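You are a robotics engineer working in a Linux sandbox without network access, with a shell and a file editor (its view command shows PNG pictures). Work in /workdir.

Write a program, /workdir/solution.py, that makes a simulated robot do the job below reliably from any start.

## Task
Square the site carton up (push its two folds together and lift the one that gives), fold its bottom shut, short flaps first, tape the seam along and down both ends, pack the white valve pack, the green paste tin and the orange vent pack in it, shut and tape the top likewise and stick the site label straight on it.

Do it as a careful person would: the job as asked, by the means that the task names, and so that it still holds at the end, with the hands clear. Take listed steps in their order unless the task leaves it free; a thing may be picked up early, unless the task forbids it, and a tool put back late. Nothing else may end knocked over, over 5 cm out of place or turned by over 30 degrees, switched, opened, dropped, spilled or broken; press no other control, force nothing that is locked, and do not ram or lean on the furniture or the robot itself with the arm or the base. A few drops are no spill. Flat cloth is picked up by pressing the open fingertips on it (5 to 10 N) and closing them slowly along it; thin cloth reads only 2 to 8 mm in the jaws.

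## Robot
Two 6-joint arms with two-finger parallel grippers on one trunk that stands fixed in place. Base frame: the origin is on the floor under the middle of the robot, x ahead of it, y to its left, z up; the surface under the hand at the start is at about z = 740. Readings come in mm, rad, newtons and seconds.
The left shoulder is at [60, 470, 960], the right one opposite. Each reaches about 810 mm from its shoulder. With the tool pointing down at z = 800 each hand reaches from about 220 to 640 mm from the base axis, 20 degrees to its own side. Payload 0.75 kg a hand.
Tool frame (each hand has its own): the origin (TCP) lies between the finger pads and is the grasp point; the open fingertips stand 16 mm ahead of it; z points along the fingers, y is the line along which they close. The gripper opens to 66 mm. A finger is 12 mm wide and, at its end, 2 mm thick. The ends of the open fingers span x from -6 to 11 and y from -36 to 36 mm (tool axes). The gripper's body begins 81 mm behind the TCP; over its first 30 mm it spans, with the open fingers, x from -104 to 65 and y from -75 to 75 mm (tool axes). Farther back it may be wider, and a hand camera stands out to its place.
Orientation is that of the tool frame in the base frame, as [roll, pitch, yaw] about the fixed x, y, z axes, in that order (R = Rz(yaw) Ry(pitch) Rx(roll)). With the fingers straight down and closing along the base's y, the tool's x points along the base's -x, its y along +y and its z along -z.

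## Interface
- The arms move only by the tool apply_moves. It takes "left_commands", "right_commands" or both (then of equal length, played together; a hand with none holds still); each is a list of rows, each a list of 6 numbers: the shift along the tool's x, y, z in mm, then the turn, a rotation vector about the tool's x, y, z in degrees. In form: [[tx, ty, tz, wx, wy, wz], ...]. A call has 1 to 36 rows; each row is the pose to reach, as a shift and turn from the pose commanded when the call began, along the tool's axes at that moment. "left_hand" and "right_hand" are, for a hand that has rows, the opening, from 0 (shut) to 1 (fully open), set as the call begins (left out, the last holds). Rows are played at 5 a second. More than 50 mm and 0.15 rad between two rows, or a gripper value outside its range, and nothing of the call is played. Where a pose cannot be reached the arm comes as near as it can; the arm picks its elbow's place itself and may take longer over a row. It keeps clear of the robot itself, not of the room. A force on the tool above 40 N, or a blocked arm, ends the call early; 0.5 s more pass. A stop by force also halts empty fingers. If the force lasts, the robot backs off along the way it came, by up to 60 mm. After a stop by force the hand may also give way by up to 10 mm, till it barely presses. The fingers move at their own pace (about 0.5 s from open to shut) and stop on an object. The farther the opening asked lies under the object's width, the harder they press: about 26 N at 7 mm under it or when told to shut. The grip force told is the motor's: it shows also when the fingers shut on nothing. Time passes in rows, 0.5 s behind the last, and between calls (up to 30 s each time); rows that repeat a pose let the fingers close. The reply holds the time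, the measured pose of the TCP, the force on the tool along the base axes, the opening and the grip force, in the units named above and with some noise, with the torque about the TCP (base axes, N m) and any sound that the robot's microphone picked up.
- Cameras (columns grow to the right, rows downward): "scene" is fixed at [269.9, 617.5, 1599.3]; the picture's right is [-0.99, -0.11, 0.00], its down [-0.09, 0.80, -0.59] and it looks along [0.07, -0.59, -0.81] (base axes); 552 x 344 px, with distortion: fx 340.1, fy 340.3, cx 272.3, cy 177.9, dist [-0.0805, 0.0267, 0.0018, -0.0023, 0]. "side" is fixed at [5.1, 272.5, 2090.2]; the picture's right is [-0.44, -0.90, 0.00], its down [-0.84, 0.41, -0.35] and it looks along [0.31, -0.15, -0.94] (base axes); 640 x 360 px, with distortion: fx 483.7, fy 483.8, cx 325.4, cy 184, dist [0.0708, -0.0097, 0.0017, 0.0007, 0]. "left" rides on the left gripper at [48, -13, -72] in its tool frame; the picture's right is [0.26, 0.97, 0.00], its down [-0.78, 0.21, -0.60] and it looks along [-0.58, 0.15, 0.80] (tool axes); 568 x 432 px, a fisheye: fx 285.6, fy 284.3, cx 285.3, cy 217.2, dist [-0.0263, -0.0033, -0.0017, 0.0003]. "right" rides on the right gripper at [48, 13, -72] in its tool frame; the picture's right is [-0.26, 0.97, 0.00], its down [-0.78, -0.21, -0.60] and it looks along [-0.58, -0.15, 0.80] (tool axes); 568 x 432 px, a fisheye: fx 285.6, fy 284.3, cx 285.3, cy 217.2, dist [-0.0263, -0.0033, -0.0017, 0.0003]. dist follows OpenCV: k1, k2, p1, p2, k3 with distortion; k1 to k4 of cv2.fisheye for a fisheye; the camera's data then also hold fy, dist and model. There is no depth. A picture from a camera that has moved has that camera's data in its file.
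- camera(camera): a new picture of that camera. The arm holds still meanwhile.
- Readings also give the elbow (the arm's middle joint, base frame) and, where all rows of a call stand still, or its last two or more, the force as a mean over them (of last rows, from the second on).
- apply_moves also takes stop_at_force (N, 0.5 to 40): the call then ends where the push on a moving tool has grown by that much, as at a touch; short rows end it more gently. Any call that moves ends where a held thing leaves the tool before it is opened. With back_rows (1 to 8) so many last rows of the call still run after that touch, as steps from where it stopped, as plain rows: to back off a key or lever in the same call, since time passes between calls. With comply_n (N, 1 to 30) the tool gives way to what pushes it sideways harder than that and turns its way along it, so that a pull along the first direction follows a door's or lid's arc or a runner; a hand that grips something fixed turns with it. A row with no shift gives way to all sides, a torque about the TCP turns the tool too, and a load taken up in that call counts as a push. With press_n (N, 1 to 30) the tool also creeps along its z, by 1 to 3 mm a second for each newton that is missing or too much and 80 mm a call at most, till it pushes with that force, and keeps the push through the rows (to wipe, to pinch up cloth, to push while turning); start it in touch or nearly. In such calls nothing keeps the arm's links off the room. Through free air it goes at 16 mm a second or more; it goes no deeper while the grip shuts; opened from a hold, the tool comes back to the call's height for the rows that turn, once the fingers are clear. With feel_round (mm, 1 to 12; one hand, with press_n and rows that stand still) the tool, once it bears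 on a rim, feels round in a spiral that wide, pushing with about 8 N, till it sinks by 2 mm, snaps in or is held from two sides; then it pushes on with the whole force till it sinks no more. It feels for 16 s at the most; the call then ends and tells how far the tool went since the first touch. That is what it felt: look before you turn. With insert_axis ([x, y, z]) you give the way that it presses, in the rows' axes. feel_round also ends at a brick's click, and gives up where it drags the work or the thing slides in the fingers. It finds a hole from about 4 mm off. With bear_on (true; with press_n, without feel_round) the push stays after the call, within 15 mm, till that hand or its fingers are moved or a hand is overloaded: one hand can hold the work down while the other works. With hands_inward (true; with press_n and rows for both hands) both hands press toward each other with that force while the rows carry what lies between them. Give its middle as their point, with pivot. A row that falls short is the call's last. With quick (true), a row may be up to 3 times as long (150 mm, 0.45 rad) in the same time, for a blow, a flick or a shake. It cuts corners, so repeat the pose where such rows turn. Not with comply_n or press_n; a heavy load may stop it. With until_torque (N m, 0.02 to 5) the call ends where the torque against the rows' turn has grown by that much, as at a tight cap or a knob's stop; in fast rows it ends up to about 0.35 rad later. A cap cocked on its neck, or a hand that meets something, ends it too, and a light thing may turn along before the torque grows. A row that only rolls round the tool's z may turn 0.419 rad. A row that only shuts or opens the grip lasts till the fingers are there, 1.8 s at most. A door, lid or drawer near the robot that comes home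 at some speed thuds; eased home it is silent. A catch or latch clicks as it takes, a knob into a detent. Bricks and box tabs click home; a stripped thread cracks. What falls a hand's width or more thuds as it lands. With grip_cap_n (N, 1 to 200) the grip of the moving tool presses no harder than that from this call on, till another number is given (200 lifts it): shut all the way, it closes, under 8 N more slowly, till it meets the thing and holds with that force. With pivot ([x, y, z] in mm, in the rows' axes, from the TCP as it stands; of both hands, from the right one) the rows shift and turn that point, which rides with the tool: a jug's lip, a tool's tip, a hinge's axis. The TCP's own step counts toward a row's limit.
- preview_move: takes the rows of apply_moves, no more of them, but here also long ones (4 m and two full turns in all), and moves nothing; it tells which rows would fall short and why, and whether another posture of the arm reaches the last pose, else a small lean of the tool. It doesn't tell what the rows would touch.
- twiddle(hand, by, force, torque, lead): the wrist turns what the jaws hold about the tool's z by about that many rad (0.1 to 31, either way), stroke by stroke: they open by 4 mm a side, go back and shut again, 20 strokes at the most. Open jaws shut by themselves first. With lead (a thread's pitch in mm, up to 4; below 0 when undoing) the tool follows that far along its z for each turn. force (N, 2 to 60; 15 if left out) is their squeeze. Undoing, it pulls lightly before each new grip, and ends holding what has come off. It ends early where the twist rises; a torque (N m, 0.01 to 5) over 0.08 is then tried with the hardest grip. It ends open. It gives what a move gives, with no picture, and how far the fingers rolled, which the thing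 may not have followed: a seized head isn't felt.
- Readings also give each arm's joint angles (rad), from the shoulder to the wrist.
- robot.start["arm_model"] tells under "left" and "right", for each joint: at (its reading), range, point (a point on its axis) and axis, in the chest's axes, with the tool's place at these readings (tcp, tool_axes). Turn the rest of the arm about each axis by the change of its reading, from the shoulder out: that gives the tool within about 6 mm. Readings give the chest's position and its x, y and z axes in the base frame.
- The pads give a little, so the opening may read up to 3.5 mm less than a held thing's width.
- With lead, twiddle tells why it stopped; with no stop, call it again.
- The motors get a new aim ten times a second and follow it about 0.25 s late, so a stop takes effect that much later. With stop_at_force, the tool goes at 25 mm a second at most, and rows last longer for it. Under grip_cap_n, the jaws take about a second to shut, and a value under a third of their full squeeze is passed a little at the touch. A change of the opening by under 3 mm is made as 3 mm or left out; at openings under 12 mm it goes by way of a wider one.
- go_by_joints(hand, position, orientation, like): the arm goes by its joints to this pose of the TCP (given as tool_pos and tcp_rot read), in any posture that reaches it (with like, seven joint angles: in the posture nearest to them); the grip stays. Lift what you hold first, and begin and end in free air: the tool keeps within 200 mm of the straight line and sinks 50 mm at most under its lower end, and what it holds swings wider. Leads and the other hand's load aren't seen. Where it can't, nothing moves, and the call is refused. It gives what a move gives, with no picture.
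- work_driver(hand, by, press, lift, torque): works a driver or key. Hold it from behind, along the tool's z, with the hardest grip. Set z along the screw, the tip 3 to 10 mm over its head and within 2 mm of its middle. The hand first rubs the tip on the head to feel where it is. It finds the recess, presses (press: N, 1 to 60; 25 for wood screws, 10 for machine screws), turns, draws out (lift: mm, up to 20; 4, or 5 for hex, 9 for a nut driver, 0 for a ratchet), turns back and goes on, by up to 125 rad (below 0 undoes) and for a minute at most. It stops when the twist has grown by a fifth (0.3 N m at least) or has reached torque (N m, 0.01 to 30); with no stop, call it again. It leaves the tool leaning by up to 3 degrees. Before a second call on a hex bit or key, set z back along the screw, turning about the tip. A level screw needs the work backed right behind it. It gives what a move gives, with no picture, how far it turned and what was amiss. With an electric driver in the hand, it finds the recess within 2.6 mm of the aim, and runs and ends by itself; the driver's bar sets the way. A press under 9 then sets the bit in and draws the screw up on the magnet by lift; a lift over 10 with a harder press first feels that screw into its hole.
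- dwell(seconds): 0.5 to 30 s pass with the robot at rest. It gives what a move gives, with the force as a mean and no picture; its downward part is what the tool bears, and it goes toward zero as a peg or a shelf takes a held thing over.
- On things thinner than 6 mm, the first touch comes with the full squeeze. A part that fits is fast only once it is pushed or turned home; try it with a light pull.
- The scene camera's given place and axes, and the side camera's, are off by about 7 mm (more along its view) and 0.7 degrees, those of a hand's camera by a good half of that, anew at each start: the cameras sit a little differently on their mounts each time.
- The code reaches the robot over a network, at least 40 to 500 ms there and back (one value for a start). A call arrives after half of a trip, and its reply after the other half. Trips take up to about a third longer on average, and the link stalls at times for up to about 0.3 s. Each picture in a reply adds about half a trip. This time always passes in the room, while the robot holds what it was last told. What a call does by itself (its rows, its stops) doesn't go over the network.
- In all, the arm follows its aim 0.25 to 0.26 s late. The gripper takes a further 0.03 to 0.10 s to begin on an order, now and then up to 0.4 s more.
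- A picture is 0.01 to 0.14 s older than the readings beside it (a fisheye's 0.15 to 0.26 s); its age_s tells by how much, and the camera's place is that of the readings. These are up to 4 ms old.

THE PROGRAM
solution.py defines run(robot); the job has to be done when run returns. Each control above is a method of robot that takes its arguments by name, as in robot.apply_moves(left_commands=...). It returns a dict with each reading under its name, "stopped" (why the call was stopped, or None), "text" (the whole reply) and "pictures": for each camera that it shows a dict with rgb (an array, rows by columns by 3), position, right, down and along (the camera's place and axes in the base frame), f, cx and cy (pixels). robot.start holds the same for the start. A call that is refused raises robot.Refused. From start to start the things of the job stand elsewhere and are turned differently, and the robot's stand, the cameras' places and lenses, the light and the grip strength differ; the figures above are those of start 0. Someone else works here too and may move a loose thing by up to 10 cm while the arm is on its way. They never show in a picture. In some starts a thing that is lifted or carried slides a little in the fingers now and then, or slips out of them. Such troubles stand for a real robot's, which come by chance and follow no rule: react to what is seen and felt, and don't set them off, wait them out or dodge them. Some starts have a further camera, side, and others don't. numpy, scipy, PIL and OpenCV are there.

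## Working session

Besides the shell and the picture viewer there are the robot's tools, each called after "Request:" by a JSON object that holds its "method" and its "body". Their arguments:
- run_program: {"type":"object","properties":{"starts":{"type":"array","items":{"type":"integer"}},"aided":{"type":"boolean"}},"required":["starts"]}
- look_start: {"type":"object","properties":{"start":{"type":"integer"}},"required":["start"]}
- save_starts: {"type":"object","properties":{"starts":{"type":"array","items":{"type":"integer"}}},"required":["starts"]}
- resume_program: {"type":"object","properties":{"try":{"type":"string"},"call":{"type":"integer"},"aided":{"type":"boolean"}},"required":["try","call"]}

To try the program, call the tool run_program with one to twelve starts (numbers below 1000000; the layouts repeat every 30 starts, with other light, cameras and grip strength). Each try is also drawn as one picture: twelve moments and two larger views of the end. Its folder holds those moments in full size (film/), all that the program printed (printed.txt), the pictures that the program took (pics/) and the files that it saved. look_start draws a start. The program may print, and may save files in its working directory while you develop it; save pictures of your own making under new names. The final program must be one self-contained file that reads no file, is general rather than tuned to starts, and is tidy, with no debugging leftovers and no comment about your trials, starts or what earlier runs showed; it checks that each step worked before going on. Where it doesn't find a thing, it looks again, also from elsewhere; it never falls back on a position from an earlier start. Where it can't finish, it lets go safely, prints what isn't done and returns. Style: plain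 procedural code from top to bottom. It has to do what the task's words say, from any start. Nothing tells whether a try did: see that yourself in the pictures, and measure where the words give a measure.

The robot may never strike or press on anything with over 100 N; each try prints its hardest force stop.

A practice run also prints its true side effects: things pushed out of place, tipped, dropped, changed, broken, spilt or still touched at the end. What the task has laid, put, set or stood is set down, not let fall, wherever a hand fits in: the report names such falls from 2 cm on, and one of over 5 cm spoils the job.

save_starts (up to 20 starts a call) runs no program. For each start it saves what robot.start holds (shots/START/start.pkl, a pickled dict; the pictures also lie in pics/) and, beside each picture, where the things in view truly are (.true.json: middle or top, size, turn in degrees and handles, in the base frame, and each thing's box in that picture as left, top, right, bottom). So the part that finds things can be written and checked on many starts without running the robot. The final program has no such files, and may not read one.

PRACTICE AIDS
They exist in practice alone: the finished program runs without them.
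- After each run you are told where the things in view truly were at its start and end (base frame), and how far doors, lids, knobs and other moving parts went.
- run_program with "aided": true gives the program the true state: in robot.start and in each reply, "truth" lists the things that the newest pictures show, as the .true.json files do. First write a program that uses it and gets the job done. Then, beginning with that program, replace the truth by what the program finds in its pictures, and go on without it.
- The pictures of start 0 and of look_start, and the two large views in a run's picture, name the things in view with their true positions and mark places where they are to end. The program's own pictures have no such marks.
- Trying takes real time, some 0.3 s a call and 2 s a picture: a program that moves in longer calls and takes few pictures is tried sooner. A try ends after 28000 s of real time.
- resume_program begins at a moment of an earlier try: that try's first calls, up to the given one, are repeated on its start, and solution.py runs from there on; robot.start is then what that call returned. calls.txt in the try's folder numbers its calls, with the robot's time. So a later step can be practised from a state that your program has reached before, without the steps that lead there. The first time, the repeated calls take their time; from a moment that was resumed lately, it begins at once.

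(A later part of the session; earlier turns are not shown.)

```bash
cd /workdir && ls tools; cat src/d_sight.py; cat tools/stub.sh
```

```text
__pycache__
ba.py
brief.sh
build.py
calls.py
calx.py
design.py
dims.py
droptest.py
dry.py
dryall.sh
ed.py
ends.py
fake.py
findall.py
findrec.py
fitm.py
flaps.py
flaps2.py
fric.py
gunback.py
gunpaths.py
hit.py
lastviews.py
layouts.py
mis.sh
mont.py
pic.py
plan_view.py
rebuilt.py
recal.py
resurvey.py
rl.sh
rolls.py
routerep.py
routes.py
settlefit.py
sheet2.py
sq.sh
stub.sh
summ.py
swing_stub.py
tape_stub.py
tapestat.py
tip_stub.py
tr.py
variants.py


# ---------------------------------------------------------------- fitting shapes to pictures

# Ranges of warmth, redness and lightness, each against the bench's own colour.
COLOURS = {"card": ([0.12, -0.25, -1.7], [1.2, 0.13, 0.6]), "tape": ([0.42, -0.4, -1.5], [1.5, -0.02, 0.8]),
           "orange": ([0.4, -0.12, -1.5], [1.6, 0.4, 0.6]), "green": ([-0.45, -1.5, -1.5], [0.2, -0.25, 0.8]),
           "blue": ([-1.5, -0.3, -1.5], [-0.3, 0.3, 0.6]), "white": ([-0.3, -0.1, 0.2], [-0.03, 0.15, 2.0]),
           "pale": ([-1.2, -0.15, -0.55], [-0.06, 0.2, 2.0]), "slate": ([-0.35, -0.1, -1.8], [-0.07, 0.15, -0.15]),
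           "dark": ([-0.4, -0.25, -4.0], [0.3, 0.25, -0.7])}


def tones(view):
    if "tones" not in view:
        logs = np.log((view["rgb"].astype(np.float32) + 4) / (S["white"][view["name"]] + 4))
        view["tones"] = (logs @ np.array([[0.64, 0.77, 0], [0.13, -1.41, 1], [-0.77, 0.64, 0]])).astype(np.float32)
    return view["tones"]


def likeness(shades, colour):
    low, high = COLOURS[colour]
    return np.clip(np.minimum(shades - low, high - shades) / [0.08, 0.08, 0.2] + 0.5, 0, 1).prod(-1)


def balance(views):
    """Take each camera's colour of the bench as its neutral."""
    points = grid([360, -600, BENCH], 12 * X, 12 * Y, 25, 78)
    for name in {view["name"] for view in views}:
        seen = np.vstack([shades[inside] for view in views if view["name"] == name
                          for shades, inside in [sampled(view, points)]]).astype(np.float32)
        seen = seen[(seen.min(1) > 60) & (seen.max(1) < 1.45 * seen.min(1))]
        S["white"][name] = np.median(seen, 0)


def uncovered(view):
    """The pixels that show neither of the arms."""
    if "clear" not in view:
        clear = np.ones(view["rgb"].shape[:2], np.uint8)
        balls = view["arms"]
        near = at(inv(view["place"]), balls[:, :3])
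        far = np.linalg.norm(near, axis=1)
        shown = (near[:, 2] > 0.3 * far) & (far > 1.3 * balls[:, 3] + 12)
        sizes = view["f"] * (balls[:, 3] + 3.5) / (far if view["model"] == "fisheye" else near[:, 2] + 1e-6) + 2
        for (u, v), size in zip(project(view, balls[shown, :3]), sizes[shown]):
            cv2.circle(clear, (int(u), int(v)), int(size), 0, -1)
        if view["name"] in SIDE:
            clear = cv2.morphologyEx(clear, cv2.MORPH_OPEN, np.ones((25, 25)))
        view["clear"] = clear
    return view["clear"]


def part(T, size, colour, centre=(0, 0, 0), corners=4):
    """A box, or with more corners a cylinder about z: its frame, its outline, its half size and its colour."""
    a = (np.arange(corners) + 0.5) * 360 / corners
    ring = np.column_stack([cosd(a), sind(a)]) * (np.sqrt(2) if corners == 4 else 1.01)
    return T @ pose(centre), ring * np.array(size[:2]) / 2, np.array(size, float) / 2, colour


def as_blocks(parts):
    return [(inv(T), half) for T, _, half, _ in parts]


def first_hits(eye, points, blocks):
    """For each block and point: at what share of the way from the eye to the point its ray meets the block."""
    back, half = np.array([b[0] for b in blocks]), np.array([b[1] for b in blocks])[:, None]
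    start = (back[:, :3, :3] @ eye + back[:, :3, 3])[:, None]
    way = (points - eye) @ back[:, :3, :3].transpose(0, 2, 1) + 1e-9
    a, b = (-half - start) / way, (half - start) / way
    enter, leave = np.minimum(a, b).max(2), np.maximum(a, b).min(2)
    return np.where((enter < leave) & (enter > 0), enter, np.inf)


def rim_points(parts, eye, spacing, only):
    """Points along the parts' rims as the eye sees them: part numbers, places and directions in each part."""
    out = []
    for k in range(len(parts)) if only is None else [only]:
        T, ring, half, _ = parts[k]
        e = at(inv(T), eye)
        along = np.roll(ring, -1, 0) - ring
        facing = along[:, 1] * (e[0] - ring[:, 0]) > along[:, 0] * (e[1] - ring[:, 1])
        rims = [(np.r_[ring[i], z], np.r_[along[i], 0]) for z in (-half[2], half[2])
                for i in np.flatnonzero(facing != ((e[2] - z) * z > 0))]
        rims += [(np.r_[ring[i], -half[2]], 2 * half[2] * Z) for i in np.flatnonzero(facing != np.roll(facing, 1))]
        for start, way in rims:
            count = round(np.linalg.norm(way) / spacing + 0.2)
            out += [(k, *(start + way * (i + 0.5) / count), *way) for i in range(count)]
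    out = np.array(out).reshape(-1, 7)
    return out[:, 0].astype(int), out[:, 1:4], out[:, 4:]


def carried(parts, index, local):
    frames = np.array([p[0] for p in parts])[index]
    return np.einsum("nij,nj->ni", frames[:, :3, :3], local) + frames[:, :3, 3]


def rim_profiles(parts, view, others, reach, spacing, only=None):
    """How much like a rim the picture looks at each step across the visible rims of some parts, or of only one."""
    eye = view["place"][:3, 3]
    index, local, along = rim_points(parts, eye, spacing, only)
    points = carried(parts, index, local)
    outward = np.cross(carried(parts, index, local + along) - points, points - eye)
    outward /= np.linalg.norm(outward, axis=1)[:, None] + 1e-9
    outward *= np.sign((outward * (points - carried(parts, index, 0 * local))).sum(1))[:, None]
    hits = first_hits(eye, points + 3 * outward, as_blocks(parts) + others)
    hits[index, np.arange(len(index))] = np.inf
    pixels = project(view, points)
    keep = (hits.min(0) > 1.004) & in_picture(view, pixels, reach + 3) & (points[:, 2] > BENCH - 3)
    if not keep.any():
        return None
    index, local, pixels, hits = index[keep], local[keep], pixels[keep], hits[:len(parts), keep]
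    run = project(view, carried(parts, index, local + 0.01 * along[keep])) - pixels
    run /= np.linalg.norm(run, axis=1)[:, None] + 1e-9
    normal = run[:, ::-1] * [1, -1]
    normal *= np.sign((normal * (project(view, (points + outward)[keep]) - pixels)).sum(1))[:, None]
    line = pixels[:, None] + np.arange(-reach - 2.5, reach + 3)[None, :, None] * normal[:, None]
    shades = sum(cv2.remap(tones(view), *(line + side * run[:, None]).astype(np.float32).transpose(2, 0, 1),
                           cv2.INTER_LINEAR) for side in (-1.5, -0.5, 0.5, 1.5)) / 4
    clear = cv2.remap(uncovered(view), *line.astype(np.float32).transpose(2, 0, 1), cv2.INTER_NEAREST)
    colours = np.array([p[3] for p in parts])
    like = np.zeros(clear.shape)
    for colour in set(colours[index]):
        like[colours[index] == colour] = likeness(shades[colours[index] == colour], colour)
    change = shades[:, 3:-2] - shades[:, 2:-3] + 0.5 * (shades[:, 4:-1] - shades[:, 1:-4])
    step = np.linalg.norm(change * [2, 2, 1], axis=2)
    inner, outer = (like[:, :-5] + like[:, 1:-4]) / 2, (like[:, 4:-1] + like[:, 5:]) / 2
    free = ~(np.isfinite(hits) & (colours[:, None] == colours[index])).any(0)
    gate = np.where(free[:, None], 0.15 + 0.15 * inner + 0.7 * np.maximum(inner - outer, 0), 0.5 * inner)
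    seen = (clear[:, :-5] & clear[:, 5:]) > 0
    shown = seen[:, reach]
    return dict(index=index[shown], local=local[shown], pixels=pixels[shown], normal=normal[shown], free=free[shown],
                step=step[shown], score=(gate * step / (step + 0.15) * seen)[shown])


def fit(shape, guess, spread, views, skip=(), doubt=15.0, spacing=12.0):
    """Adjust the numbers of a shape till its rims lie on those in the pictures.

    Returns the numbers, the share of the outline that was found, and how far each number may be off."""
    guess, spread = np.array(guess, float), np.array(spread, float)
    numbers, others, found, sure = guess.copy(), room(("bench", "stand", *skip)), 0.0, np.diag(spread ** -2.0)
    for span in [d for d in (doubt, doubt, doubt / 2, doubt / 4) if d > 4] + [3.0, 3.0]:
        parts, rows = shape(numbers), []
        nudged = [shape(numbers + d) for d in np.eye(len(numbers)) * 0.05]
        for view in views:
            scale = view["f"] / np.linalg.norm(parts[0][0][:3, 3] - view["place"][:3, 3])
            reach = int(np.clip(span * scale, 3, 30))
            rim = rim_profiles(parts, view, others, reach, spacing)
            if not rim or not len(rim["index"]):
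                continue
            n, step = np.arange(len(rim["index"])), rim["step"]
            peak = (step >= np.roll(step, 1, 1)) & (step >= np.roll(step, -1, 1))
            peak[:, [0, -1]] = False
            score = rim["score"] * peak * np.exp(-0.5 * np.linspace(-1, 1, 2 * reach + 1) ** 2)
            best = np.clip(score.argmax(1), 1, 2 * reach - 1)
            a, b, c = (step[n, best + i] for i in (-1, 0, 1))
            miss = best - reach + np.clip(0.5 * (a - c) / (a - 2 * b + c - 1e-9), -0.5, 0.5)
            slope = [((project(view, carried(p, rim["index"], rim["local"])) - rim["pixels"]) * rim["normal"]).sum(1) * 20
                     for p in nudged]
            noise = np.hypot(0.6, 0.8 * scale)
            rows.append(np.column_stack([miss / noise, score[n, best], rim["free"], np.full(len(n), reach / noise / 3),
                                         np.array(slope).T / noise]))
        if not rows:
            return numbers, 0.0, spread
        rows = np.vstack(rows)
        miss, strength, free, wide, slope = *rows[:, :4].T, rows[:, 4:]
        change = np.zeros(len(numbers))
        for tighten in (3, 2, 1, 1, 1):
            weight = 0.3 * strength / (1 + ((miss - slope @ change) / (tighten * wide)) ** 2) ** 2
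            sure = slope.T @ (slope * weight[:, None]) + np.diag(spread ** -2.0)
            change = np.linalg.solve(sure, slope.T @ (miss * weight) + (guess - numbers) / spread ** 2)
        numbers = numbers + change
        found = (free * (strength > 0.25) * (np.abs(miss - slope @ change) < 2)).sum() / (free.sum() + 3)
    return numbers, found, np.sqrt(np.diag(np.linalg.inv(sure)))
#!/bin/bash
printf "import sys; sys.path.insert(0,'/workdir')\nfrom dev import *\ndef run(robot): go(robot,$1)\n" > /workdir/solution.py; cat /workdir/solution.py | tail -1
```

```bash
cd /workdir && cat src/e_things.py
```

```text
# ---------------------------------------------------------------- finding the things

# Each thing's parts (size, colour, middle, corners), in a frame that lies on the bench under it.
THINGS = {
    "flat carton": [((372, 254, 9), "card", (0, 0, 4.5), 4)],
    "feeder": [((114, 76, 1), "white", (0, 0, 75.2), 4), ((110, 120, 74), "slate", (32, 0, 37), 4)],
    "tape gun": [((133, 21, 30), "blue", (-87, -18, 29), 4), ((74, 74, 1), "blue", (34, 8, 53.5), 20),
                 ((110, 110, 48), "tape", (34, 8, 29), 24), ((25, 25, 50), "dark", (141, -50, 29), 12)],
    "leaflet": [((50, 420, 1), "white", (25, 0, 0), 4)],
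    "valve pack": [((95, 48, 38), "pale", (0, 0, 19), 4)],
    "paste tin": [((53, 53, 36), "green", (0, 0, 18), 16)],
    "vent pack": [((60, 42, 32), "orange", (0, 0, 16), 4), ((60, 13, 0.4), "pale", (0, 0, 32.2), 4)],
}
# How the gun may lie once it has fallen: on its proper face, on the other one, or on either edge.
GUN_LIES = [pose(height * Z, turn(pitch * Y) @ turn(roll * X))
            for height, pitch, roll in ((0, 0, 0), (51, -1, 176), (49, -22, -90), (46, -7, 90))]
# The goods on their sides or ends.
TIPPED = {
    "valve pack": [[((95, 38, 48), "pale", (0, 0, 24), 4)]],
    "paste tin": [[((50, 36, 46), "green", (0, 0, 23), 4)]],
    "vent pack": [[((60, 32, 42), "orange", (0, 0, 21), 4)], [((42, 32, 60), "orange", (0, 0, 30), 4)]],
}
GOODS = ("valve pack", "paste tin", "vent pack")


def shape(name, T):
    if name == "leaflet":
        return [part(T @ spun(-61.3 * Y), (309, 420, 1), "white", (154.5, 0, 0))]
    return [part(T, *piece) for piece in S["parts"][name]]


def is_round(name):
    return S["parts"][name][0][3] > 4


def stains(views, points, colour, screens=()):
    """How much of a colour the pictures show at an array of points, as far as some blocks do not hide them."""
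    total = weight = np.zeros(points.shape[:2])
    for view in views:
        both, inside = sampled(view, points, np.dstack([tones(view), uncovered(view)]))
        burnt = np.clip((sampled(view, points)[0][..., 0] - 225.0) / 30, 0, 1)  # near full scale, warm colours come out weak
        both[..., 0] += burnt * np.maximum(both[..., 0], 0)
        for screen in screens:
            inside &= first_hits(view["place"][:3, 3], points.reshape(-1, 3), [screen]).reshape(inside.shape) > 1
        way = points - view["place"][:3, 3]
        share = inside * (both[..., 3] > 0.9) * (view["f"] * way[..., 2] / (way ** 2).sum(2)) ** 2
        total, weight = total + share * likeness(both[..., :3], colour), weight + share
    return (total / (weight + 1e-9)).astype(np.float32)


def spot(pieces, views, middle, span, yaws, allowed=lambda points: True, places=3, screens=()):
    """The likeliest places (x, y, yaw) for a thing, by the colours of its parts' tops."""
    corner, count = np.asarray(middle[:2]) - span, (np.full(2, 2) * span / 4).astype(int)
    rim = int(max(np.hypot(*size[:2]) / 2 + np.hypot(*centre[:2]) for size, _, centre, _ in pieces) / 4) + 5
    scores = np.zeros((len(pieces), len(yaws), count[1], count[0]))
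    for piece_scores, (size, colour, centre, corners) in zip(scores, pieces):
        top = BENCH + centre[2] + size[2] / 2
        points = grid([*(corner - 4 * rim), top], 4 * X, 4 * Y, *(count + 2 * rim))
        found = stains(views, points, colour, screens) * allowed(points)
        for score, yaw in zip(piece_scores, yaws):
            T, ring, _, _ = part(placed(0, 0, yaw), size, colour, centre, corners)
            inside = np.zeros((2 * rim + 1, 2 * rim + 1), np.float32)
            polygon = 4 * at(T, np.c_[ring, 0 * ring[:, 0]])[:, :2] + 16 * rim
            cv2.fillConvexPoly(inside, polygon.astype(np.int32), 1, shift=4)
            around = cv2.dilate(inside, np.ones((9, 9))) - inside
            score += cv2.matchTemplate(found, inside / inside.sum() - around / around.sum(), cv2.TM_CCORR)
    points = grid([*corner, BENCH], 4 * X, 4 * Y, *count)
    scores = np.minimum(scores.mean(0), 3 * scores[0]) * allowed(points)
    best = []
    for _ in range(places):
        k, row, column = np.unravel_index(scores.argmax(), scores.shape)
        best.append((scores.max(), [*points[row, column, :2], yaws[k]]))
        scores *= np.linalg.norm(points - points[row, column], axis=2) > 30
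    return best


def note(name, T):
    """Remember where a thing is, also as something to keep clear of."""
    S["at"][name] = T
    S["room"][name] = as_blocks(shape(name, T))
    if name == "tape gun":
        S["room"][name].append(block(T, [90, 56, 58], [108, -34, 29]))
    if name == "feeder":
        S["room"][name] = [block(T, [116, 78, 36], [0, 0, 58]), block(T, [118, 120, 74], [26, 0, 37])]


def boxed(pieces, lie):
    """The parts of a thing that lies turned over, as upright ones of the same extent."""
    return [(np.sqrt(lie[:3, :3] ** 2 @ np.square(size)), colour, at(lie, centre), corners if abs(lie[2, 2]) > 0.9 else 4)
            for size, colour, centre, corners in pieces if lie[2, 2] > 0.9 or min(size[:1] + size[2:]) > 25]


def find(name, views, near=None, within=150):
    """Look for a thing in some pictures, near a place or all over the bench. True if it was found."""
    def allowed(points):
        free = points[..., 0] > S["edge"] - 10
        for other_name, T in S["at"].items():
            if other_name == "leaflet" != name:
                free &= (np.abs(at(inv(T), points) - 250 * X)[..., :2] > [255, 225]).any(2)
            elif other_name != name and other_name in S["room"]:
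                for size, _, centre, _ in S["parts"][other_name]:
                    free &= (np.abs(at(inv(T), points) - centre)[..., :2] > np.array(size[:2]) / 2).any(2)
        return free & (points[..., 1] < S["left edge"])

    middle, span = ((570, -100), np.array([380, 700])) if near is None else (near[:3, 3], np.full(2, within))
    yaws = {"flat carton": range(-180, 0, 4), "leaflet": range(-40, 41, 4), "feeder": range(-72, 73, 6),
            "tape gun": range(-180, 180, 6)}.get(name, range(-90, 90, 10))
    manners, tries = [(S["parts"][name], np.eye(4))], []
    favour = 0.15 if name == "vent pack" else 0.05  # for standing as it should; the vent pack's stripe lowers its score
    if name in S["fallen"] or (name in GOODS and S["mishaps"]):
        manners = product([THINGS[name], *TIPPED.get(name, [])], GUN_LIES if name == "tape gun" else [np.eye(4)])
    for k, (parts, lie) in enumerate(manners):
        S["parts"][name] = parts
        for score, guess in spot(boxed(parts, lie), views, middle, span, [0] if is_round(name) else list(yaws), allowed,
                                 5 if near is None else 3, S["room"].get("feeder", []) if name in GOODS else []):
            close = [view for view in views if in_picture(view, project(view, [*guess[:2], BENCH + 30]), -60)]
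            close.sort(key=lambda view: np.linalg.norm(view["place"][:3, 3] - [*guess[:2], BENCH]))
            numbers, share, _ = fit(lambda p: shape(name, placed(*p) @ lie), guess, [20, 20, 0.01 if is_round(name) else 10],
                                    close[:6], [name], 30 if name == "leaflet" else 14)
            tries.append((score + share + favour * (k == 0), score, share, placed(*numbers) @ lie, parts))
    _, score, share, T, S["parts"][name] = max(tries, key=lambda t: t[0])
    if score < 0.15 or share < 0.25:
        return False
    note(name, T)
    return True


def bench_edge(views, corner, outward, along, steps, length):
    """How far outward from a corner of the searched strip the bench ends: where it gets darker and colder."""
    points = grid([*corner, BENCH], 3 * outward, 8 * along, steps, length // 8)
    drops = []
    for view in views:
        both, inside = sampled(view, points, np.dstack([tones(view), uncovered(view)]))
        level, shown = both[..., :3] @ [3, 0, 1], inside & (both[..., 3] > 0.9) & (likeness(both[..., :3], "card") < 0.5)
        drops.append(np.ma.masked_array(np.clip(level[:, :-3] - level[:, 3:], -0.4, 0.4), ~(shown[:, :-3] & shown[:, 3:])))
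    drops = np.ma.concatenate(drops)
    return 3 * (np.argmax(drops.sum(0).filled(0) / (drops.count(0) + 40)) + 1.5)


def take_stock():
    """Survey the bench and find its edges and all things on it."""
    for _ in range(2):
        views = survey()
        balance(views)
        S["edge"] = 420 - bench_edge(views, (420, -550), -X, Y, 85, 900)
        S["left edge"] = 280 + bench_edge(views, (S["edge"] + 20, 280), Y, X, 130, 400)
        furnish(S["edge"])
        missing = [name for name in THINGS if not find(name, views)]
        if not missing:
            S["gun home"] = S["gun rest"] = S["at"]["tape gun"]
            return
    raise Trouble("not found on the bench: " + ", ".join(missing))
```

```bash
cd /workdir && cat dev.py; sed -n 1,400p src/a_core.py
```

```text
"""development harness: loads src/*.py into one namespace, logs calls, saves checkpoints for resume"""
import glob, pickle, os, json, sys, time, traceback
for _f in sorted(glob.glob('/workdir/src/*.py')):
    exec(compile(open(_f).read(), _f, 'exec'), globals())
np.set_printoptions(precision=1, suppress=True, linewidth=200)
NM={'flat carton':'site carton','feeder':'site label','tape gun':'blue tape gun','leaflet':'carton leaflet','valve pack':'white valve pack','paste tin':'green paste tin','vent pack':'orange vent pack'}
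LOG=[None]
def log(*a):
    s=' '.join(f'{x:.1f}' if isinstance(x,float) else str(x) for x in a)
    if LOG[0]: LOG[0].write(f"{S['robot'].n:4d} {s}\n"); LOG[0].flush()
    else: print(s)
SKIP=('play','follow','swing','g','bear','set_grip','where','<lambda>','<listcomp>','go','run','settle','look','<module>','wrapped')
def where():
    return '/'.join([f.name for f in traceback.extract_stack() if f.name not in SKIP and '/workdir/src' in f.filename][-2:])
class Counted:
    def __init__(s, robot, n=0): s.r = robot; s.n = n; s.start = robot.start; s.Refused = robot.Refused; s.truth = {}; s.note(robot.start); s.fresh=[]
    def note(s, r):
        for t in r.get('truth') or []: s.truth[t['name']] = dict(t, call=s.n)
    def __getattr__(s, k):
        f = getattr(s.r, k)
        def g(**kw):
            s.n += 1; os.makedirs('replies',exist_ok=True)
            if s.n<=REPLAY[1]:
                src=os.path.realpath(f'/workdir/runs/{REPLAY[0]}/replies/{s.n}.pkl'); kind,r=pickle.load(open(src,'rb')); os.symlink(src,f'replies/{s.n}.pkl')
                assert kind==k,f'replay differs at {s.n}: {kind} was recorded, {k} is asked'
            else:
                r = f(**kw); r={a:b for a,b in r.items() if a!='pictures' or k=='camera'}; pickle.dump((k,r),open(f'replies/{s.n}.pkl','wb'))
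            s.note(r); s.fresh = r.get('truth') or s.fresh
            if r.get('stopped'): log('  [stopped:', r['stopped'][:90], where(), ']')
            extra = [l[:150] for l in r.get('text', '').split('\n') if l and not l.startswith(('clock', 'left_', 'right_', 'chest', 'taken', 'left joints', 'right joints','stop','heard: rip'))]
            if extra: log('  [', extra, where(), ']')
            fr=[x for x in traceback.extract_stack() if '/workdir/src' in x.filename and x.name not in SKIP]
            t=f"{s.n} {k[:6]} {fr[-1].name if fr else ''}:{fr[-1].lineno if fr else ''} "+(kw.get('camera') or '')
            for h in SIDE:
                if h+'_commands' in kw: t+=f" {h[0].upper()}{len(kw[h+'_commands'])} {np.array(r[h+'_tool_pos']).round()} F{np.array(r[h+'_force']).round()} w{r[h+'_grip_width']}"
            open('trace.txt','a').write(t+' '+' '.join(l for l in r.get('text','').split('\n') if l.startswith('heard'))+'\n')
            return r
        return g
REPLAY=['',0]
def live(): return S['robot'].n>=REPLAY[1]
def checkpoint(name):
    r = S['robot']; d = {k: v for k, v in S.items() if k != 'robot'}; tr = os.path.basename(os.getcwd())
    pickle.dump((d, r.n, r.truth, tr), open(f'/workdir/state/{name}.pkl', 'wb')); log('CHECKPOINT', name, tr, r.n)
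def offline(name):
    import types
    d, n, truth, tr = pickle.load(open(f'/workdir/state/{name}.pkl', 'rb')); S.update({"parts":dict(THINGS),"fallen":set(),"packed":set(),**d},mishaps=0,doubts=[]); 'gun home' in S and S.setdefault('gun rest',S['at']['tape gun']); S['robot']=types.SimpleNamespace(truth=truth,n=n,tr=tr); return truth
def restore(robot, name):
    truth=offline(name); S['robot'] = Counted(robot, S['robot'].n); S['robot'].truth = {**truth, **S['robot'].truth}
def surveyed(n):
    T=offline(f'cal{n}'); S.update(pickle.load(open(f'/workdir/data/found{n}.pkl','rb')))
    for h in SIDE: carry(h)
    S['gun home']=S['gun rest']=S['at']['tape gun']
    return T
def startno(): return int(os.getcwd().split('start')[-1].split('_')[0])
def tru(name): return S['robot'].truth[name]
def truthpose(T,name):
    t=T.get(NM[name])
    if not t: return None
    G=placed(*t['centre'][:2],t['yaw'])
    return {'flat carton':G@pose(75*X),'feeder':G@spun(90*Z),'leaflet':G@spun(90*Z)@pose(-96*X)}.get(name,G)
def frame_fit():
    """rigid map from the truth's frame to mine, from the things found in the survey"""
    P=[(truthpose(S['robot'].truth,n)[:3,3],S['at'][n][:3,3]) for n in THINGS if n!='leaflet' and NM[n] in S['robot'].truth]
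    a,b=np.array(P).transpose(1,0,2)
    S['frame']=placed(*least_squares(lambda p:(at(placed(*p,0),a)-b)[:,:2].ravel(),np.zeros(3),loss='soft_l1').x,0)
def mine(p): return at(S.get('frame',np.eye(4)),p)
def peek(cams=('scene',)):
    for c in cams: S['robot'].camera(camera=c)
def carton_error(box,age=4):
    """truth minus model: shift, turn, true upper flaps, true shear"""
    T=S['robot'].truth; H={(s,e):hinge(box,s,e)[:3,3] for s in range(4) for e in(1,-1)}; a=[]; b=[]; up=np.full(4,np.nan); low=up.copy()
    for n,t in T.items():
        if n.endswith('flap') and t['call']>=S['robot'].n-age:
            p=mine(t['pivot']); k=min(H,key=lambda k:np.linalg.norm(H[k]-p)); a.append(H[k]); b.append(p); (up if k[1]>0 else low)[k[0]]=t['now']
    if len(a)<3: return None
    a,b=np.array(a),np.array(b); Rm=Rotation.align_vectors(b-b.mean(0),a-a.mean(0))[0].as_matrix()
    d=b.mean(0)+Rm@(box['K'][:3,3]-a.mean(0))-box['K'][:3,3]
    w=[T[k] for k in('site carton left wall','site carton right wall') if k in T]
    return d,angles(Rm),up,low,max(w,key=lambda t:t['call'])['now']-90
def true_K(box):
    e=carton_error(box); return pose(box['K'][:3,3]+e[0],turn(e[1])@box['K'][:3,:3])
def carton_report(box,label=''):
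    e=carton_error(box); K=box['K']
    if e: log(label,'K',K[:3,3].round(),round(yaw_of(K)),'err',e[0],e[1],'upper',box['upper'].round(),'true',e[2].round(),'shear %.0f/%.0f'%(box['shear'],e[4]))
    else: log(label,'K',K[:3,3].round(),round(yaw_of(K)),'upper',box['upper'].round(),'shear %.0f'%box['shear'])
def gun_true():
    t=tru('blue tape gun'); R0=(tool(R)@inv(S['in hand'][2]))[:3,:3]; c=np.array(t['centre']); h=np.array(t['handles'][0])-c
    def res(w):
        M=turn(w)@R0
        return np.r_[(M@[-93,-18,0]-h)/0.5,(np.degrees(np.arccos(np.clip(M[2,2],-1,1)))-t['tilt'])/0.4,wrap(yaw_of(M)-t['yaw'])*np.hypot(*M[:2,0])/0.4,w/50]
    return S['frame']@pose(c,turn(least_squares(res,np.zeros(3)).x)@R0)@pose(-29*Z)
def wrap_fn(name,after):
    f=globals()[name]
    def wrapped(*a,**k):
        r=f(*a,**k)
        try: after(r,*a,**k)
        except Exception as e: log('   (report failed',name,repr(e)[:80],')')
        return r
    globals()[name]=wrapped
def spy(*names):
    """after each live move made directly by these functions, take a picture and log the truth"""
    def after(r,paths,*a,**k):
        fr=[x for x in traceback.extract_stack() if '/workdir/src' in x.filename and x.name not in SKIP]
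        if fr[-1].name not in names: return
        if not live() and pickle.load(open(f"/workdir/runs/{REPLAY[0]}/replies/{S['robot'].n+1}.pkl",'rb'))[0]!='camera': return
        peek(); T=S['robot'].truth; t=T['site carton']; e=carton_error(S['carton'],0) if 'carton' in S and fr[-1].name!='open_fold' else None
        s=f"   {fr[-1].name}:{fr[-1].lineno}"+''.join(f" {h[0].upper()} lag{gap(forward(h,S['aim'][h]),tool(h))[:3]} F{force(h).round()} w{opening(h)}" for h in paths)
        w=max((T[k] for k in('site carton left wall','site carton right wall')),key=lambda t:t['call'])['now']
        if e and fr[-1].name!='fold_over': s+=f" K{e[0].round()}{e[1].round()} up{e[2].round()} sh{e[4]:.0f}"
        else: s+=f" C{t['centre']} y{t['yaw']} t{t['tilt']} wall {w}"
        if S.get('in hand',(0,0))[1]=='tape gun' and 'carton' in S and T['blue tape gun']['call']==S['robot'].n:
            K=true_K(S['carton']) if e else S['carton']['K']; G=inv(K)@gun_true(); s+=f" roller{at(G,ROLLER)} pitch {np.degrees(np.arctan2(-G[2,0],G[2,1])):.0f} axle{np.degrees(np.arcsin(G[[0,2],2])).round()} {' '.join(x[7:] for x in S['reply']['text'].split(chr(10)) if x.startswith('heard'))} seam{(inv(S['carton']['K'])@S.get('seam',K))[[0,2],3]}"
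        log(s)
    wrap_fn('play',after)
def watch():
    def a_fit(r,box,views,*a,**k):
        S['share']=r[1]; os.path.exists(f"fit{S['robot'].n}.pkl") or pickle.dump((box,[{k:v for k,v in w.items() if k not in('tones','clear')} for w in views],a,k,{k:v for k,v in S.items() if k!='robot'},S['robot'].truth,S['robot'].n),open(f"fit{S['robot'].n}.pkl",'wb'))
    wrap_fn('fit_carton',a_fit)
    wrap_fn('see_carton',lambda r,*a,**k:carton_report(r,f"{where().split('/')[-1]} share {S['share']:.2f}"))
    def a_see(r,name,*a,**k):
        T=S['at'][name]; G=truthpose(S['robot'].truth,name) if S['robot'].fresh else None
        log(where().split('/')[-1],name,r is not False,T[:2,3].round(),round(yaw_of(T)),*(('err',(mine(G[:3,3])-T[:3,3])[:2],float(wrap(yaw_of(S['frame']@G)-yaw_of(T),180))) if G is not None else ()))
    wrap_fn('see',a_see); wrap_fn('still_there',a_see)
    def a_gun(r,*a):
        G=tool(R)@inv(S['in hand'][2]); log('held gun',r,'off grip',gap(GUN_GRIP,S['in hand'][2]),*(('roller err',at(gun_true(),ROLLER)-at(G,ROLLER)) if S['robot'].fresh else ()))
    wrap_fn('see_held_gun',a_gun)
    def a_best(r,*a,**k):
        if where().endswith('fold_over'): log('fork check',round(r[0]['shear']),'%.2f'%r[1],*(('true',carton_error(r[0])[4]) if carton_error(r[0]) else ()))
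    wrap_fn('fit_carton',a_best)
    wrap_fn('plan_stop',lambda r,*a,**k:k and log('stop',r))
    f=globals()['let_go']
    def noted_let_go():
        e=sys.exc_info()[1]; log('   AT',' < '.join(f'{f.name}:{f.lineno}' for f in traceback.extract_tb(e.__traceback__)[::-1] if f.name not in SKIP)); peek(); f()
    globals()['let_go']=noted_let_go
def go(robot,first=0,last=99,tag='s',source=None,before=None,replay=('',0),retry=False):
    """run the steps first..last with a checkpoint after each"""
    REPLAY[:]=replay; n=startno(); LOG[0]=open('log.txt','w'); globals()['print']=log
    if first==0: begin(Counted(robot))
    elif source=='cal':
        surveyed(n); t=S['robot']; S['robot']=Counted(robot,t.n); S['robot'].truth=t.truth; frame_fit()
    else: restore(robot,source or f'{tag}{n}_{first}')
    watch()
    if before: before()
    for k in range(first,min(last+1,len(STEPS))):
        log('==',k,STEPS[k][0],'t=%.0f'%S['reply']['clock'])
        try: attempt(STEPS[k][1]) if retry else STEPS[k][1]()
        except Exception as e:
            log('FAILED',repr(e),' < '.join(f'{f.name}:{f.lineno}' for f in traceback.extract_tb(e.__traceback__)[::-1] if f.name!='wrapped')); peek(); return
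        if k==0 and S['robot'].truth: frame_fit()
        checkpoint(f'{tag}{n}_{k+1}')
    log('END t=%.0f'%S['reply']['clock'])
def replay_view(tr,n):
    rep=lambda k:pickle.load(open(f'/workdir/runs/{tr}/replies/{k}.pkl','rb'))[1]
    r=S['robot']; S['robot']=type('R',(),dict(dwell=lambda s,**k:rep(n-1),camera=lambda s,**k:rep(n)))()
    v=look(list(rep(n)['pictures'])[0]); S['robot']=r
    for t in rep(n).get('truth') or []: r.truth[t['name']]=dict(t,call=n)
    return v
def why(hand,poses,skip=(),width=None):
    out=[]
    for T in poses:
        q=inverse(hand,T)
        if q is None: out.append('far'); continue
        b=arm_balls(hand,q,width); d={n:distance(b,bl) for n,bl in S['room'].items() if n not in skip}
        j=np.argmin(np.minimum(q-LOW,HIGH-q)); d[f'ease(q{j+1},q3={np.degrees(q[2]):.0f},q5={np.degrees(q[4]):.0f})']=3*ease(q); n=min(d,key=d.get); out.append(f'{n}:{d[n]:.0f}')
    return ' '.join(out)
def survey_views(n):
    T=offline(f'cal{n}'); V=pickle.load(open(f'/workdir/data/views{n}.pkl','rb')); S['white']={}
    for v in V:
        if 'arms' not in v: v['arms']=np.vstack([arm_balls(h,v['read']+S['offset'][h] if v['name']==h else PARKED,66) for h in SIDE])
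    balance(V); return T,V
def draw(view,parts,zoom=1,others=[]):
    im=view['rgb'][:,:,::-1].copy(); im[uncovered(view)==0]//=2; im[uncovered(view)==0,0]+=50; im=cv2.resize(im,None,fx=zoom,fy=zoom,interpolation=cv2.INTER_CUBIC)
    r=rim_profiles(parts,view,others,3,6.)
    if r:
        for p,f in zip(r['pixels'],r['free']): cv2.circle(im,tuple(int(x) for x in (p+.5)*zoom),1,(0,255,0) if f else (255,0,255),-1)
    return cv2.rotate(im,cv2.ROTATE_180)
def sheet(ims,cols=3,w=480,out='/workdir/view/a.png'):
    sys.path.insert(0, '/workdir/tools'); from mont import mont
    mont(ims, out, cols, w)
def gun_report(tag,hand='right'):
    for cam in (hand,'scene'):
        peek((cam,)); t=S['robot'].truth['blue tape gun']
        if t['call']==S['robot'].n: break
    else: log(tag,'not seen',opening(hand)); return
    T=tool(hand); c=mine(t['centre']); d=c-T[:3,3]; side=unit(np.cross(T[:3,1],Z))
    log(tag,'w',opening(hand),'tcp',T[:3,3].round(),'len %.0f'%np.linalg.norm(d),'swing %.0f'%np.degrees(np.arctan2(d@side,-d[2])),'hand %.0f'%np.degrees(np.arctan2(T[:3,2]@side,-T[2,2])),'aside %.0f'%(d@T[:3,1]),'tilt',t['tilt'],'F',force(hand).round())
import re
from itertools import product

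import numpy as np
import cv2
from scipy.optimize import least_squares
from scipy.spatial.transform import Rotation

X, Y, Z = np.eye(3)
BENCH = 740.0
L, R = "left", "right"
SIDE = {L: -1, R: 1}
TIP = np.array([3.0, 0, 16])  # the middle between the fingertips, in the tool frame
S = {}  # what the program knows: readings, calibration, the things on the bench


class Trouble(Exception):
    """A step did not work and cannot be made good."""


# ---------------------------------------------------------------- geometry

def unit(v):
    v = np.asarray(v, float)
    return v / np.linalg.norm(v)


def pose(p, rotation=None):
    T = np.eye(4)
    T[:3, 3] = p
    if rotation is not None:
        T[:3, :3] = rotation
    return T


def inv(T):
    return pose(-T[:3, :3].T @ T[:3, 3], T[:3, :3].T)


def at(T, points):
    return np.asarray(points, float) @ T[:3, :3].T + T[:3, 3]


def turn(degrees):
    return Rotation.from_rotvec(np.radians(np.asarray(degrees, float))).as_matrix()


def angles(rotation):
    return np.degrees(Rotation.from_matrix(rotation).as_rotvec())


def rot_z(a):
    c, s = np.cos(a), np.sin(a)
    return np.array([[c, -s, 0], [s, c, 0], [0, 0, 1.0]])


def rot_y(a):
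    c, s = np.cos(a), np.sin(a)
    return np.array([[c, 0, s], [0, 1.0, 0], [-s, 0, c]])


def rot_x(a):
    c, s = np.cos(a), np.sin(a)
    return np.array([[1.0, 0, 0], [0, c, -s], [0, s, c]])


def sind(a):
    return np.sin(np.radians(a))


def cosd(a):
    return np.cos(np.radians(a))


def wrap(a, period=360.0):
    return (a + period / 2) % period - period / 2


def placed(x, y, yaw, z=BENCH):
    return pose([x, y, z], rot_z(np.radians(yaw)))


def yaw_of(T):
    return np.degrees(np.arctan2(T[1, 0], T[0, 0]))


def axes(z, x=None, y=None):
    """The orientation that points along z, with its x (or y) as near to the given one as can be."""
    z = unit(z)
    if x is None:
        x = np.cross(y, z)
    x = unit(x - z * np.dot(x, z))
    return np.column_stack([x, np.cross(z, x), z])


def spun(degrees):
    return pose(np.zeros(3), turn(degrees))


def shifted(T, d):
    return pose(T[:3, 3] + d, T[:3, :3])


def turned(T, point, degrees):
    return pose(point, turn(degrees)) @ shifted(T, -np.asarray(point, float))


def tip_at(point, rotation):
    """The tool pose that has the fingertips at a point."""
    return pose(np.asarray(point, float) - rotation @ TIP, rotation)


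def gap(A, B):
    """Shift (mm) and turn (degrees) from pose A to pose B, in base axes."""
    return np.r_[B[:3, 3] - A[:3, 3], angles(B[:3, :3] @ A[:3, :3].T)]


def between(A, B, t):
    d = gap(A, B) * t
    return pose(A[:3, 3] + d[:3], turn(d[3:]) @ A[:3, :3])


# ---------------------------------------------------------------- the arms

LOW = np.array([-3.054, -1.815, 0.035, -3.054, 0.0, -3.054])
HIGH = np.array([3.054, 1.2217, 3.1067, 3.054, 2.199, 3.054])
SOFTNESS = np.radians([0.8, 0.165, 0.13, 0.8, 0.48, 0.9])  # per N m
FRICTION = np.radians([0.13, 0.66, 0.42, 0.16, 0.2, 0.17])
PARKED = np.radians([-12.0, -14.0, 98.0, 0.0, 92.0, 0.0])
SHOULDER = {hand: pose([60, -470 * s, 960]) for hand, s in SIDE.items()}


def links(hand, q):
    """Frames of the upper arm, the forearm, the wrist and the tool."""
    s = SIDE[hand]
    upper = S["shoulder"][hand] @ pose(np.zeros(3), rot_z(s * q[0]) @ rot_y(q[1]))
    fore = upper @ pose([60, 0, 300], rot_y(q[2]))
    wrist = fore @ pose([0, 0, 300], rot_z(s * q[3]) @ rot_y(q[4]))
    return upper, fore, wrist, wrist @ pose([0, 0, 200], rot_z(s * q[5]))


def forward(hand, q):
    return links(hand, q)[3]


def inverse(hand, T):
    """Joint angles for a tool pose, with the wrist bent forward; None where the arm is too short."""
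    s, T = SIDE[hand], inv(S["shoulder"][hand]) @ T
    w = T[:3, 3] - 200 * T[:3, 2]
    out, upper = np.hypot(w[0], w[1]), np.hypot(60, 300)
    c = (w @ w - upper ** 2 - 300 ** 2) / (600 * upper)
    if abs(c) > 1:
        return None
    bend, crank = np.arccos(c), np.arctan2(60, 300)
    waist = np.arctan2(w[1], w[0])
    shoulder = np.arctan2(out, w[2]) - np.arctan2(300 * np.sin(bend), upper + 300 * np.cos(bend)) - crank
    M = (rot_z(waist) @ rot_y(shoulder + bend + crank)).T @ T[:3, :3]
    return np.array([s * waist, shoulder, bend + crank, s * np.arctan2(M[1, 2], M[0, 2]),
                     np.arccos(np.clip(M[2, 2], -1, 1)), s * np.arctan2(M[2, 1], -M[2, 0])])


def to_motors(hand, q):
    """The tool pose that the robot itself reckons for some joint readings."""
    return SHOULDER[hand] @ inv(S["shoulder"][hand]) @ forward(hand, q)


def from_motors(hand, T):
    return inverse(hand, S["shoulder"][hand] @ inv(SHOULDER[hand]) @ T)


def leeway(q):
    """Degrees left to the nearest joint limit, the stretched elbow or the stretched wrist."""
    if q is None:
        return -90.0
    return np.degrees(min((q - LOW).min(), (HIGH - q).min(), (q[2] - 0.4) / 2))


def sag(hand, q, push=np.zeros(3)):
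    """How far the joints give under the arm's weight, its load and a push (N) that it exerts."""
    s = SIDE[hand]
    upper, fore, wrist, tool = links(hand, q)
    axis = np.array([s * Z, upper[:3, 1], fore[:3, 1], s * fore[:3, 2], wrist[:3, 1], s * wrist[:3, 2]])
    lever = np.zeros((6, 3))
    lever[:2] += 5.9 * upper[:3, 2] + upper[:3, 0]
    lever[:3] += 3.3 * fore[:3, 2]
    lever += 0.65 * wrist[:3, 2] - 0.1 * tool[:3, 0]
    weight, centre = S["load"][hand]
    origin = np.array([upper[:3, 3]] * 2 + [fore[:3, 3]] + [wrist[:3, 3]] * 3)
    lever += weight * (at(tool, centre) - origin) / 1000
    torque = np.cross(lever, -Z) - np.cross(at(tool, S["point"][hand]) - origin, push) / 1000
    return SOFTNESS * (torque * axis).sum(1)


def strength(hand, T, way):
    """The hardest push (N) one way at a pose, before the arm takes itself for blocked."""
    q = inverse(hand, T)
    return 0.0 if q is None else 0.112 / np.abs(sag(hand, q, way) - sag(hand, q)).max()


def read_pose(reply, hand):
    return pose(reply[hand + "_tool_pos"], Rotation.from_euler("xyz", reply[hand + "_tcp_rot"]).as_matrix())


def joints(hand):
    """The true joint angles, from the last reading."""
    return S["read"][hand] + S["offset"][hand]


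def tool(hand):
    return forward(hand, joints(hand))


def opening(hand):
    return S["reply"][hand + "_grip_width"]


def force(hand):
    return np.array(S["reply"][hand + "_force"], float)


def take_readings(reply):
    S["reply"] = {k: v for k, v in reply.items() if k != "pictures"}
    for hand in SIDE:
        told = np.array(reply[hand + "_joint angles"])[[0, 1, 3, 4, 5, 6]]
        fine = from_motors(hand, read_pose(reply, hand))
        S["read"][hand] = fine if fine is not None and np.abs(fine - told).max() < 0.02 else told


def trust_reading(hand):
    """In free air the reading shows where the motors are aimed."""
    q = S["read"][hand]
    S["command"][hand] = to_motors(hand, q - sag(hand, q) + FRICTION * S["drag"][hand])
    S["aim"][hand], S["push"][hand] = joints(hand), np.zeros(3)


def commands(hand, path, push):
    """Motor poses that bring the true tool along a path of joint angles, against sag and friction."""
    out, drag = [], S["drag"][hand]
    before = S["aim"][hand] - sag(hand, S["aim"][hand], S["push"][hand])
    for q, now in zip(path, np.linspace(S["push"][hand], push, len(path) + 1)[1:]):
        strained = q - sag(hand, q, now)
        drag = np.clip(drag + (strained - before) / 0.002, -1, 1)
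        before = strained
        out.append((to_motors(hand, strained - S["offset"][hand] + FRICTION * drag), drag, q, now))
    return out


def play(paths, grip=None, push=None, **options):
    """Play joint paths of equal length, a row a point.

    The hands named in push bear on something, with a force that changes steadily to the one given."""
    push = push or {}
    paths = {**{hand: [S["aim"][hand]] * len(next(iter(paths.values()))) for hand in push}, **paths}
    steps = {hand: commands(hand, path, push.get(hand, np.zeros(3))) for hand, path in paths.items()}
    first = {hand: S["command"][hand] for hand in paths}
    rows = {hand: [] for hand in paths}
    for k in range(len(next(iter(steps.values())))):
        hops = [gap(first[hand], steps[hand][k][0]) for hand in paths]
        parts = int(max(max(np.linalg.norm(d[:3]) / 48, np.linalg.norm(d[3:]) / 8.3) for d in hops)) + 1
        for hand in paths:
            T, *rest = steps[hand][k]
            rows[hand] += [(between(first[hand], T, (i + 1) / parts), *rest) for i in range(parts)]
            first[hand] = T
    total = len(rows[hand])
    size = -(-total // -(-total // 36))
    for k in range(0, total, size):
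        call = dict(options)
        for hand in paths:
            moves = [inv(S["command"][hand]) @ T for T, *_ in rows[hand][k:k + size]]
            call[hand + "_commands"] = [np.r_[M[:3, 3], angles(M[:3, :3])].round(3).tolist() for M in moves]
            if grip and hand in grip and k == 0:
                call[hand + "_hand"] = float(np.clip(grip[hand] / 66, 0, 1))
        reply = S["robot"].apply_moves(**call)
        take_readings(reply)
        stopped = reply["stopped"] or ""
        for hand in paths:
            S["command"][hand], S["drag"][hand], S["aim"][hand], S["push"][hand] = rows[hand][k:k + size][-1]
            if stopped or hand not in push:
                trust_reading(hand)
        if "now the measured" in stopped:
            S["command"] = {hand: read_pose(reply, hand) for hand in SIDE}
        if "held thing left" in stopped and all(S["held"][hand] is None for hand in SIDE if f"{hand} hand" in stopped):
            done = min(k + int(re.search(r"row (\d+)", stopped)[1]), total) - 1
            rest = {hand: [q for _, _, q, _ in rows[hand][done:]] if hand in paths
                    else [S["aim"][hand]] * (total - done) for hand in SIDE}
            play(rest, push={**{h: S["push"][h] for h in SIDE if h not in paths}, **push}, **options)
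            return
        if stopped:
            S["push"] = {hand: np.zeros(3) for hand in SIDE}
            raise Trouble(stopped)


def paced(paths, speed):
    """Resample joint paths of equal length to rows at a tool speed (mm/s), easing in and out."""
    cost = 0
    for hand, path in paths.items():
        tools = [forward(hand, q) for q in path]
        hops = np.array([gap(a, b) for a, b in zip(tools, tools[1:])])
        cost = np.maximum(cost, np.maximum.reduce([
            np.linalg.norm(hops[:, :3], axis=1), 5.0 * np.linalg.norm(hops[:, 3:], axis=1),
            170 * np.abs(np.diff(path, axis=0)).max(1)]))
    way = np.r_[0, np.cumsum(cost + 1e-6)]
    count = int(way[-1] / (speed / 5)) + 1
    pace = np.minimum(1.0, 0.4 * np.minimum(np.arange(1, count + 3), np.arange(count + 2, 0, -1)))
    if way[-1] < 8:
        pace = np.ones(1)
    marks = np.cumsum(pace) / pace.sum() * way[-1]
    return {hand: np.column_stack([np.interp(marks, way, column) for column in np.array(path).T])
            for hand, path in paths.items()}


def reached(hand, T):
    """Joint angles for a pose. If it is just out of reach, the tool leans a little about the point it works with."""
    q, point = inverse(hand, T), at(T, S["point"][hand])
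    for lean in (1, 2, 3, 4.5, 6, 8, 10):
        if leeway(q) < 0:
            leaning = [turned(T, point, lean * unit(axis)) for axis in product((-1, 0, 1), repeat=3) if any(axis)]
            q = max((inverse(hand, W) for W in leaning), key=leeway)
    if leeway(q) < 0:
        raise Trouble(f"the {hand} arm cannot reach along its way")
    return q


def solved(hand, poses):
    return np.array([reached(hand, T) for T in poses])


def follow(ways, speed=150, **options):
    """Lead the tools through lists of poses of equal length, in straight lines."""
    paths = {}
    for hand, way in ways.items():
        way = [forward(hand, S["aim"][hand])] + list(way)
        parts = max(1, 12 // (len(way) - 1))
        paths[hand] = solved(hand, way[:1] + [between(a, b, (i + 1) / parts)
                                              for a, b in zip(way, way[1:]) for i in range(parts)])
    play(paced(paths, speed), **options)


def swing(goals, speed=200, **options):
    """Go to joint angles on a straight line of the joints."""
    play(paced({hand: np.linspace(S["aim"][hand], q, 16) for hand, q in goals.items()}, speed), **options)


def settle(hand, T, within=1.5):
    """Take out what the soft joints have left over at a pose in free air."""
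    for _ in range(3):
        short = gap(tool(hand), T)[:3]
        if np.linalg.norm(short) < within:
            return
        trust_reading(hand)
        play({hand: [reached(hand, T)]})
        if gap(tool(hand), T)[:3] @ unit(short) > 8:
            raise Trouble(f"something is in the {hand} hand's way")


def bear(push, rows=4):
    """Change the force with which the hands push where they stand."""
    play({hand: [S["aim"][hand]] * rows for hand in push}, push=push)


def set_grip(hand, width, rows=3, **options):
    """Work the fingers while the arm stands still."""
    reply = S["robot"].apply_moves(**{hand + "_commands": [[0.0] * 6] * rows,
                                      hand + "_hand": float(np.clip(width / 66, 0, 1))}, **options)
    take_readings(reply)
    return opening(hand)


def carry(hand, balls=None, weight=0.0, centre=TIP, point=TIP):
    """Note what a hand holds, in its tool frame: its shape, its weight (N) and centre, and the point it pushes with."""
    S["held"][hand], S["load"][hand], S["point"][hand] = balls, (weight, centre), point


def begin(robot):
    S.update(robot=robot, shoulder=dict(SHOULDER), mishaps=0, doubts=[], parts=dict(THINGS), fallen=set(), packed=set())
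    S.update({name: {} for name in ("read", "command", "aim", "push", "offset", "drag", "held", "load", "point",
                                    "mount", "told_mount", "white", "at", "room")})
    take_readings(robot.start)
    for hand in SIDE:
        S["offset"][hand] = S["drag"][hand] = np.zeros(6)
        carry(hand)
        S["mount"][hand] = S["told_mount"][hand] = (
            inv(read_pose(robot.start, hand)) @ told_place(robot.start["pictures"][hand]))
        trust_reading(hand)


# ---------------------------------------------------------------- the cameras

def told_place(picture):
    u, _, v = np.linalg.svd(np.column_stack([picture["right"], picture["down"], picture["along"]]))
    return pose(picture["position"], u @ v)


def place_of(view):
    """Where the hand camera of a picture truly was."""
    hand = view["name"]
    return forward(hand, view["read"] + S["offset"][hand]) @ S["mount"][hand]


def look(hand):
```

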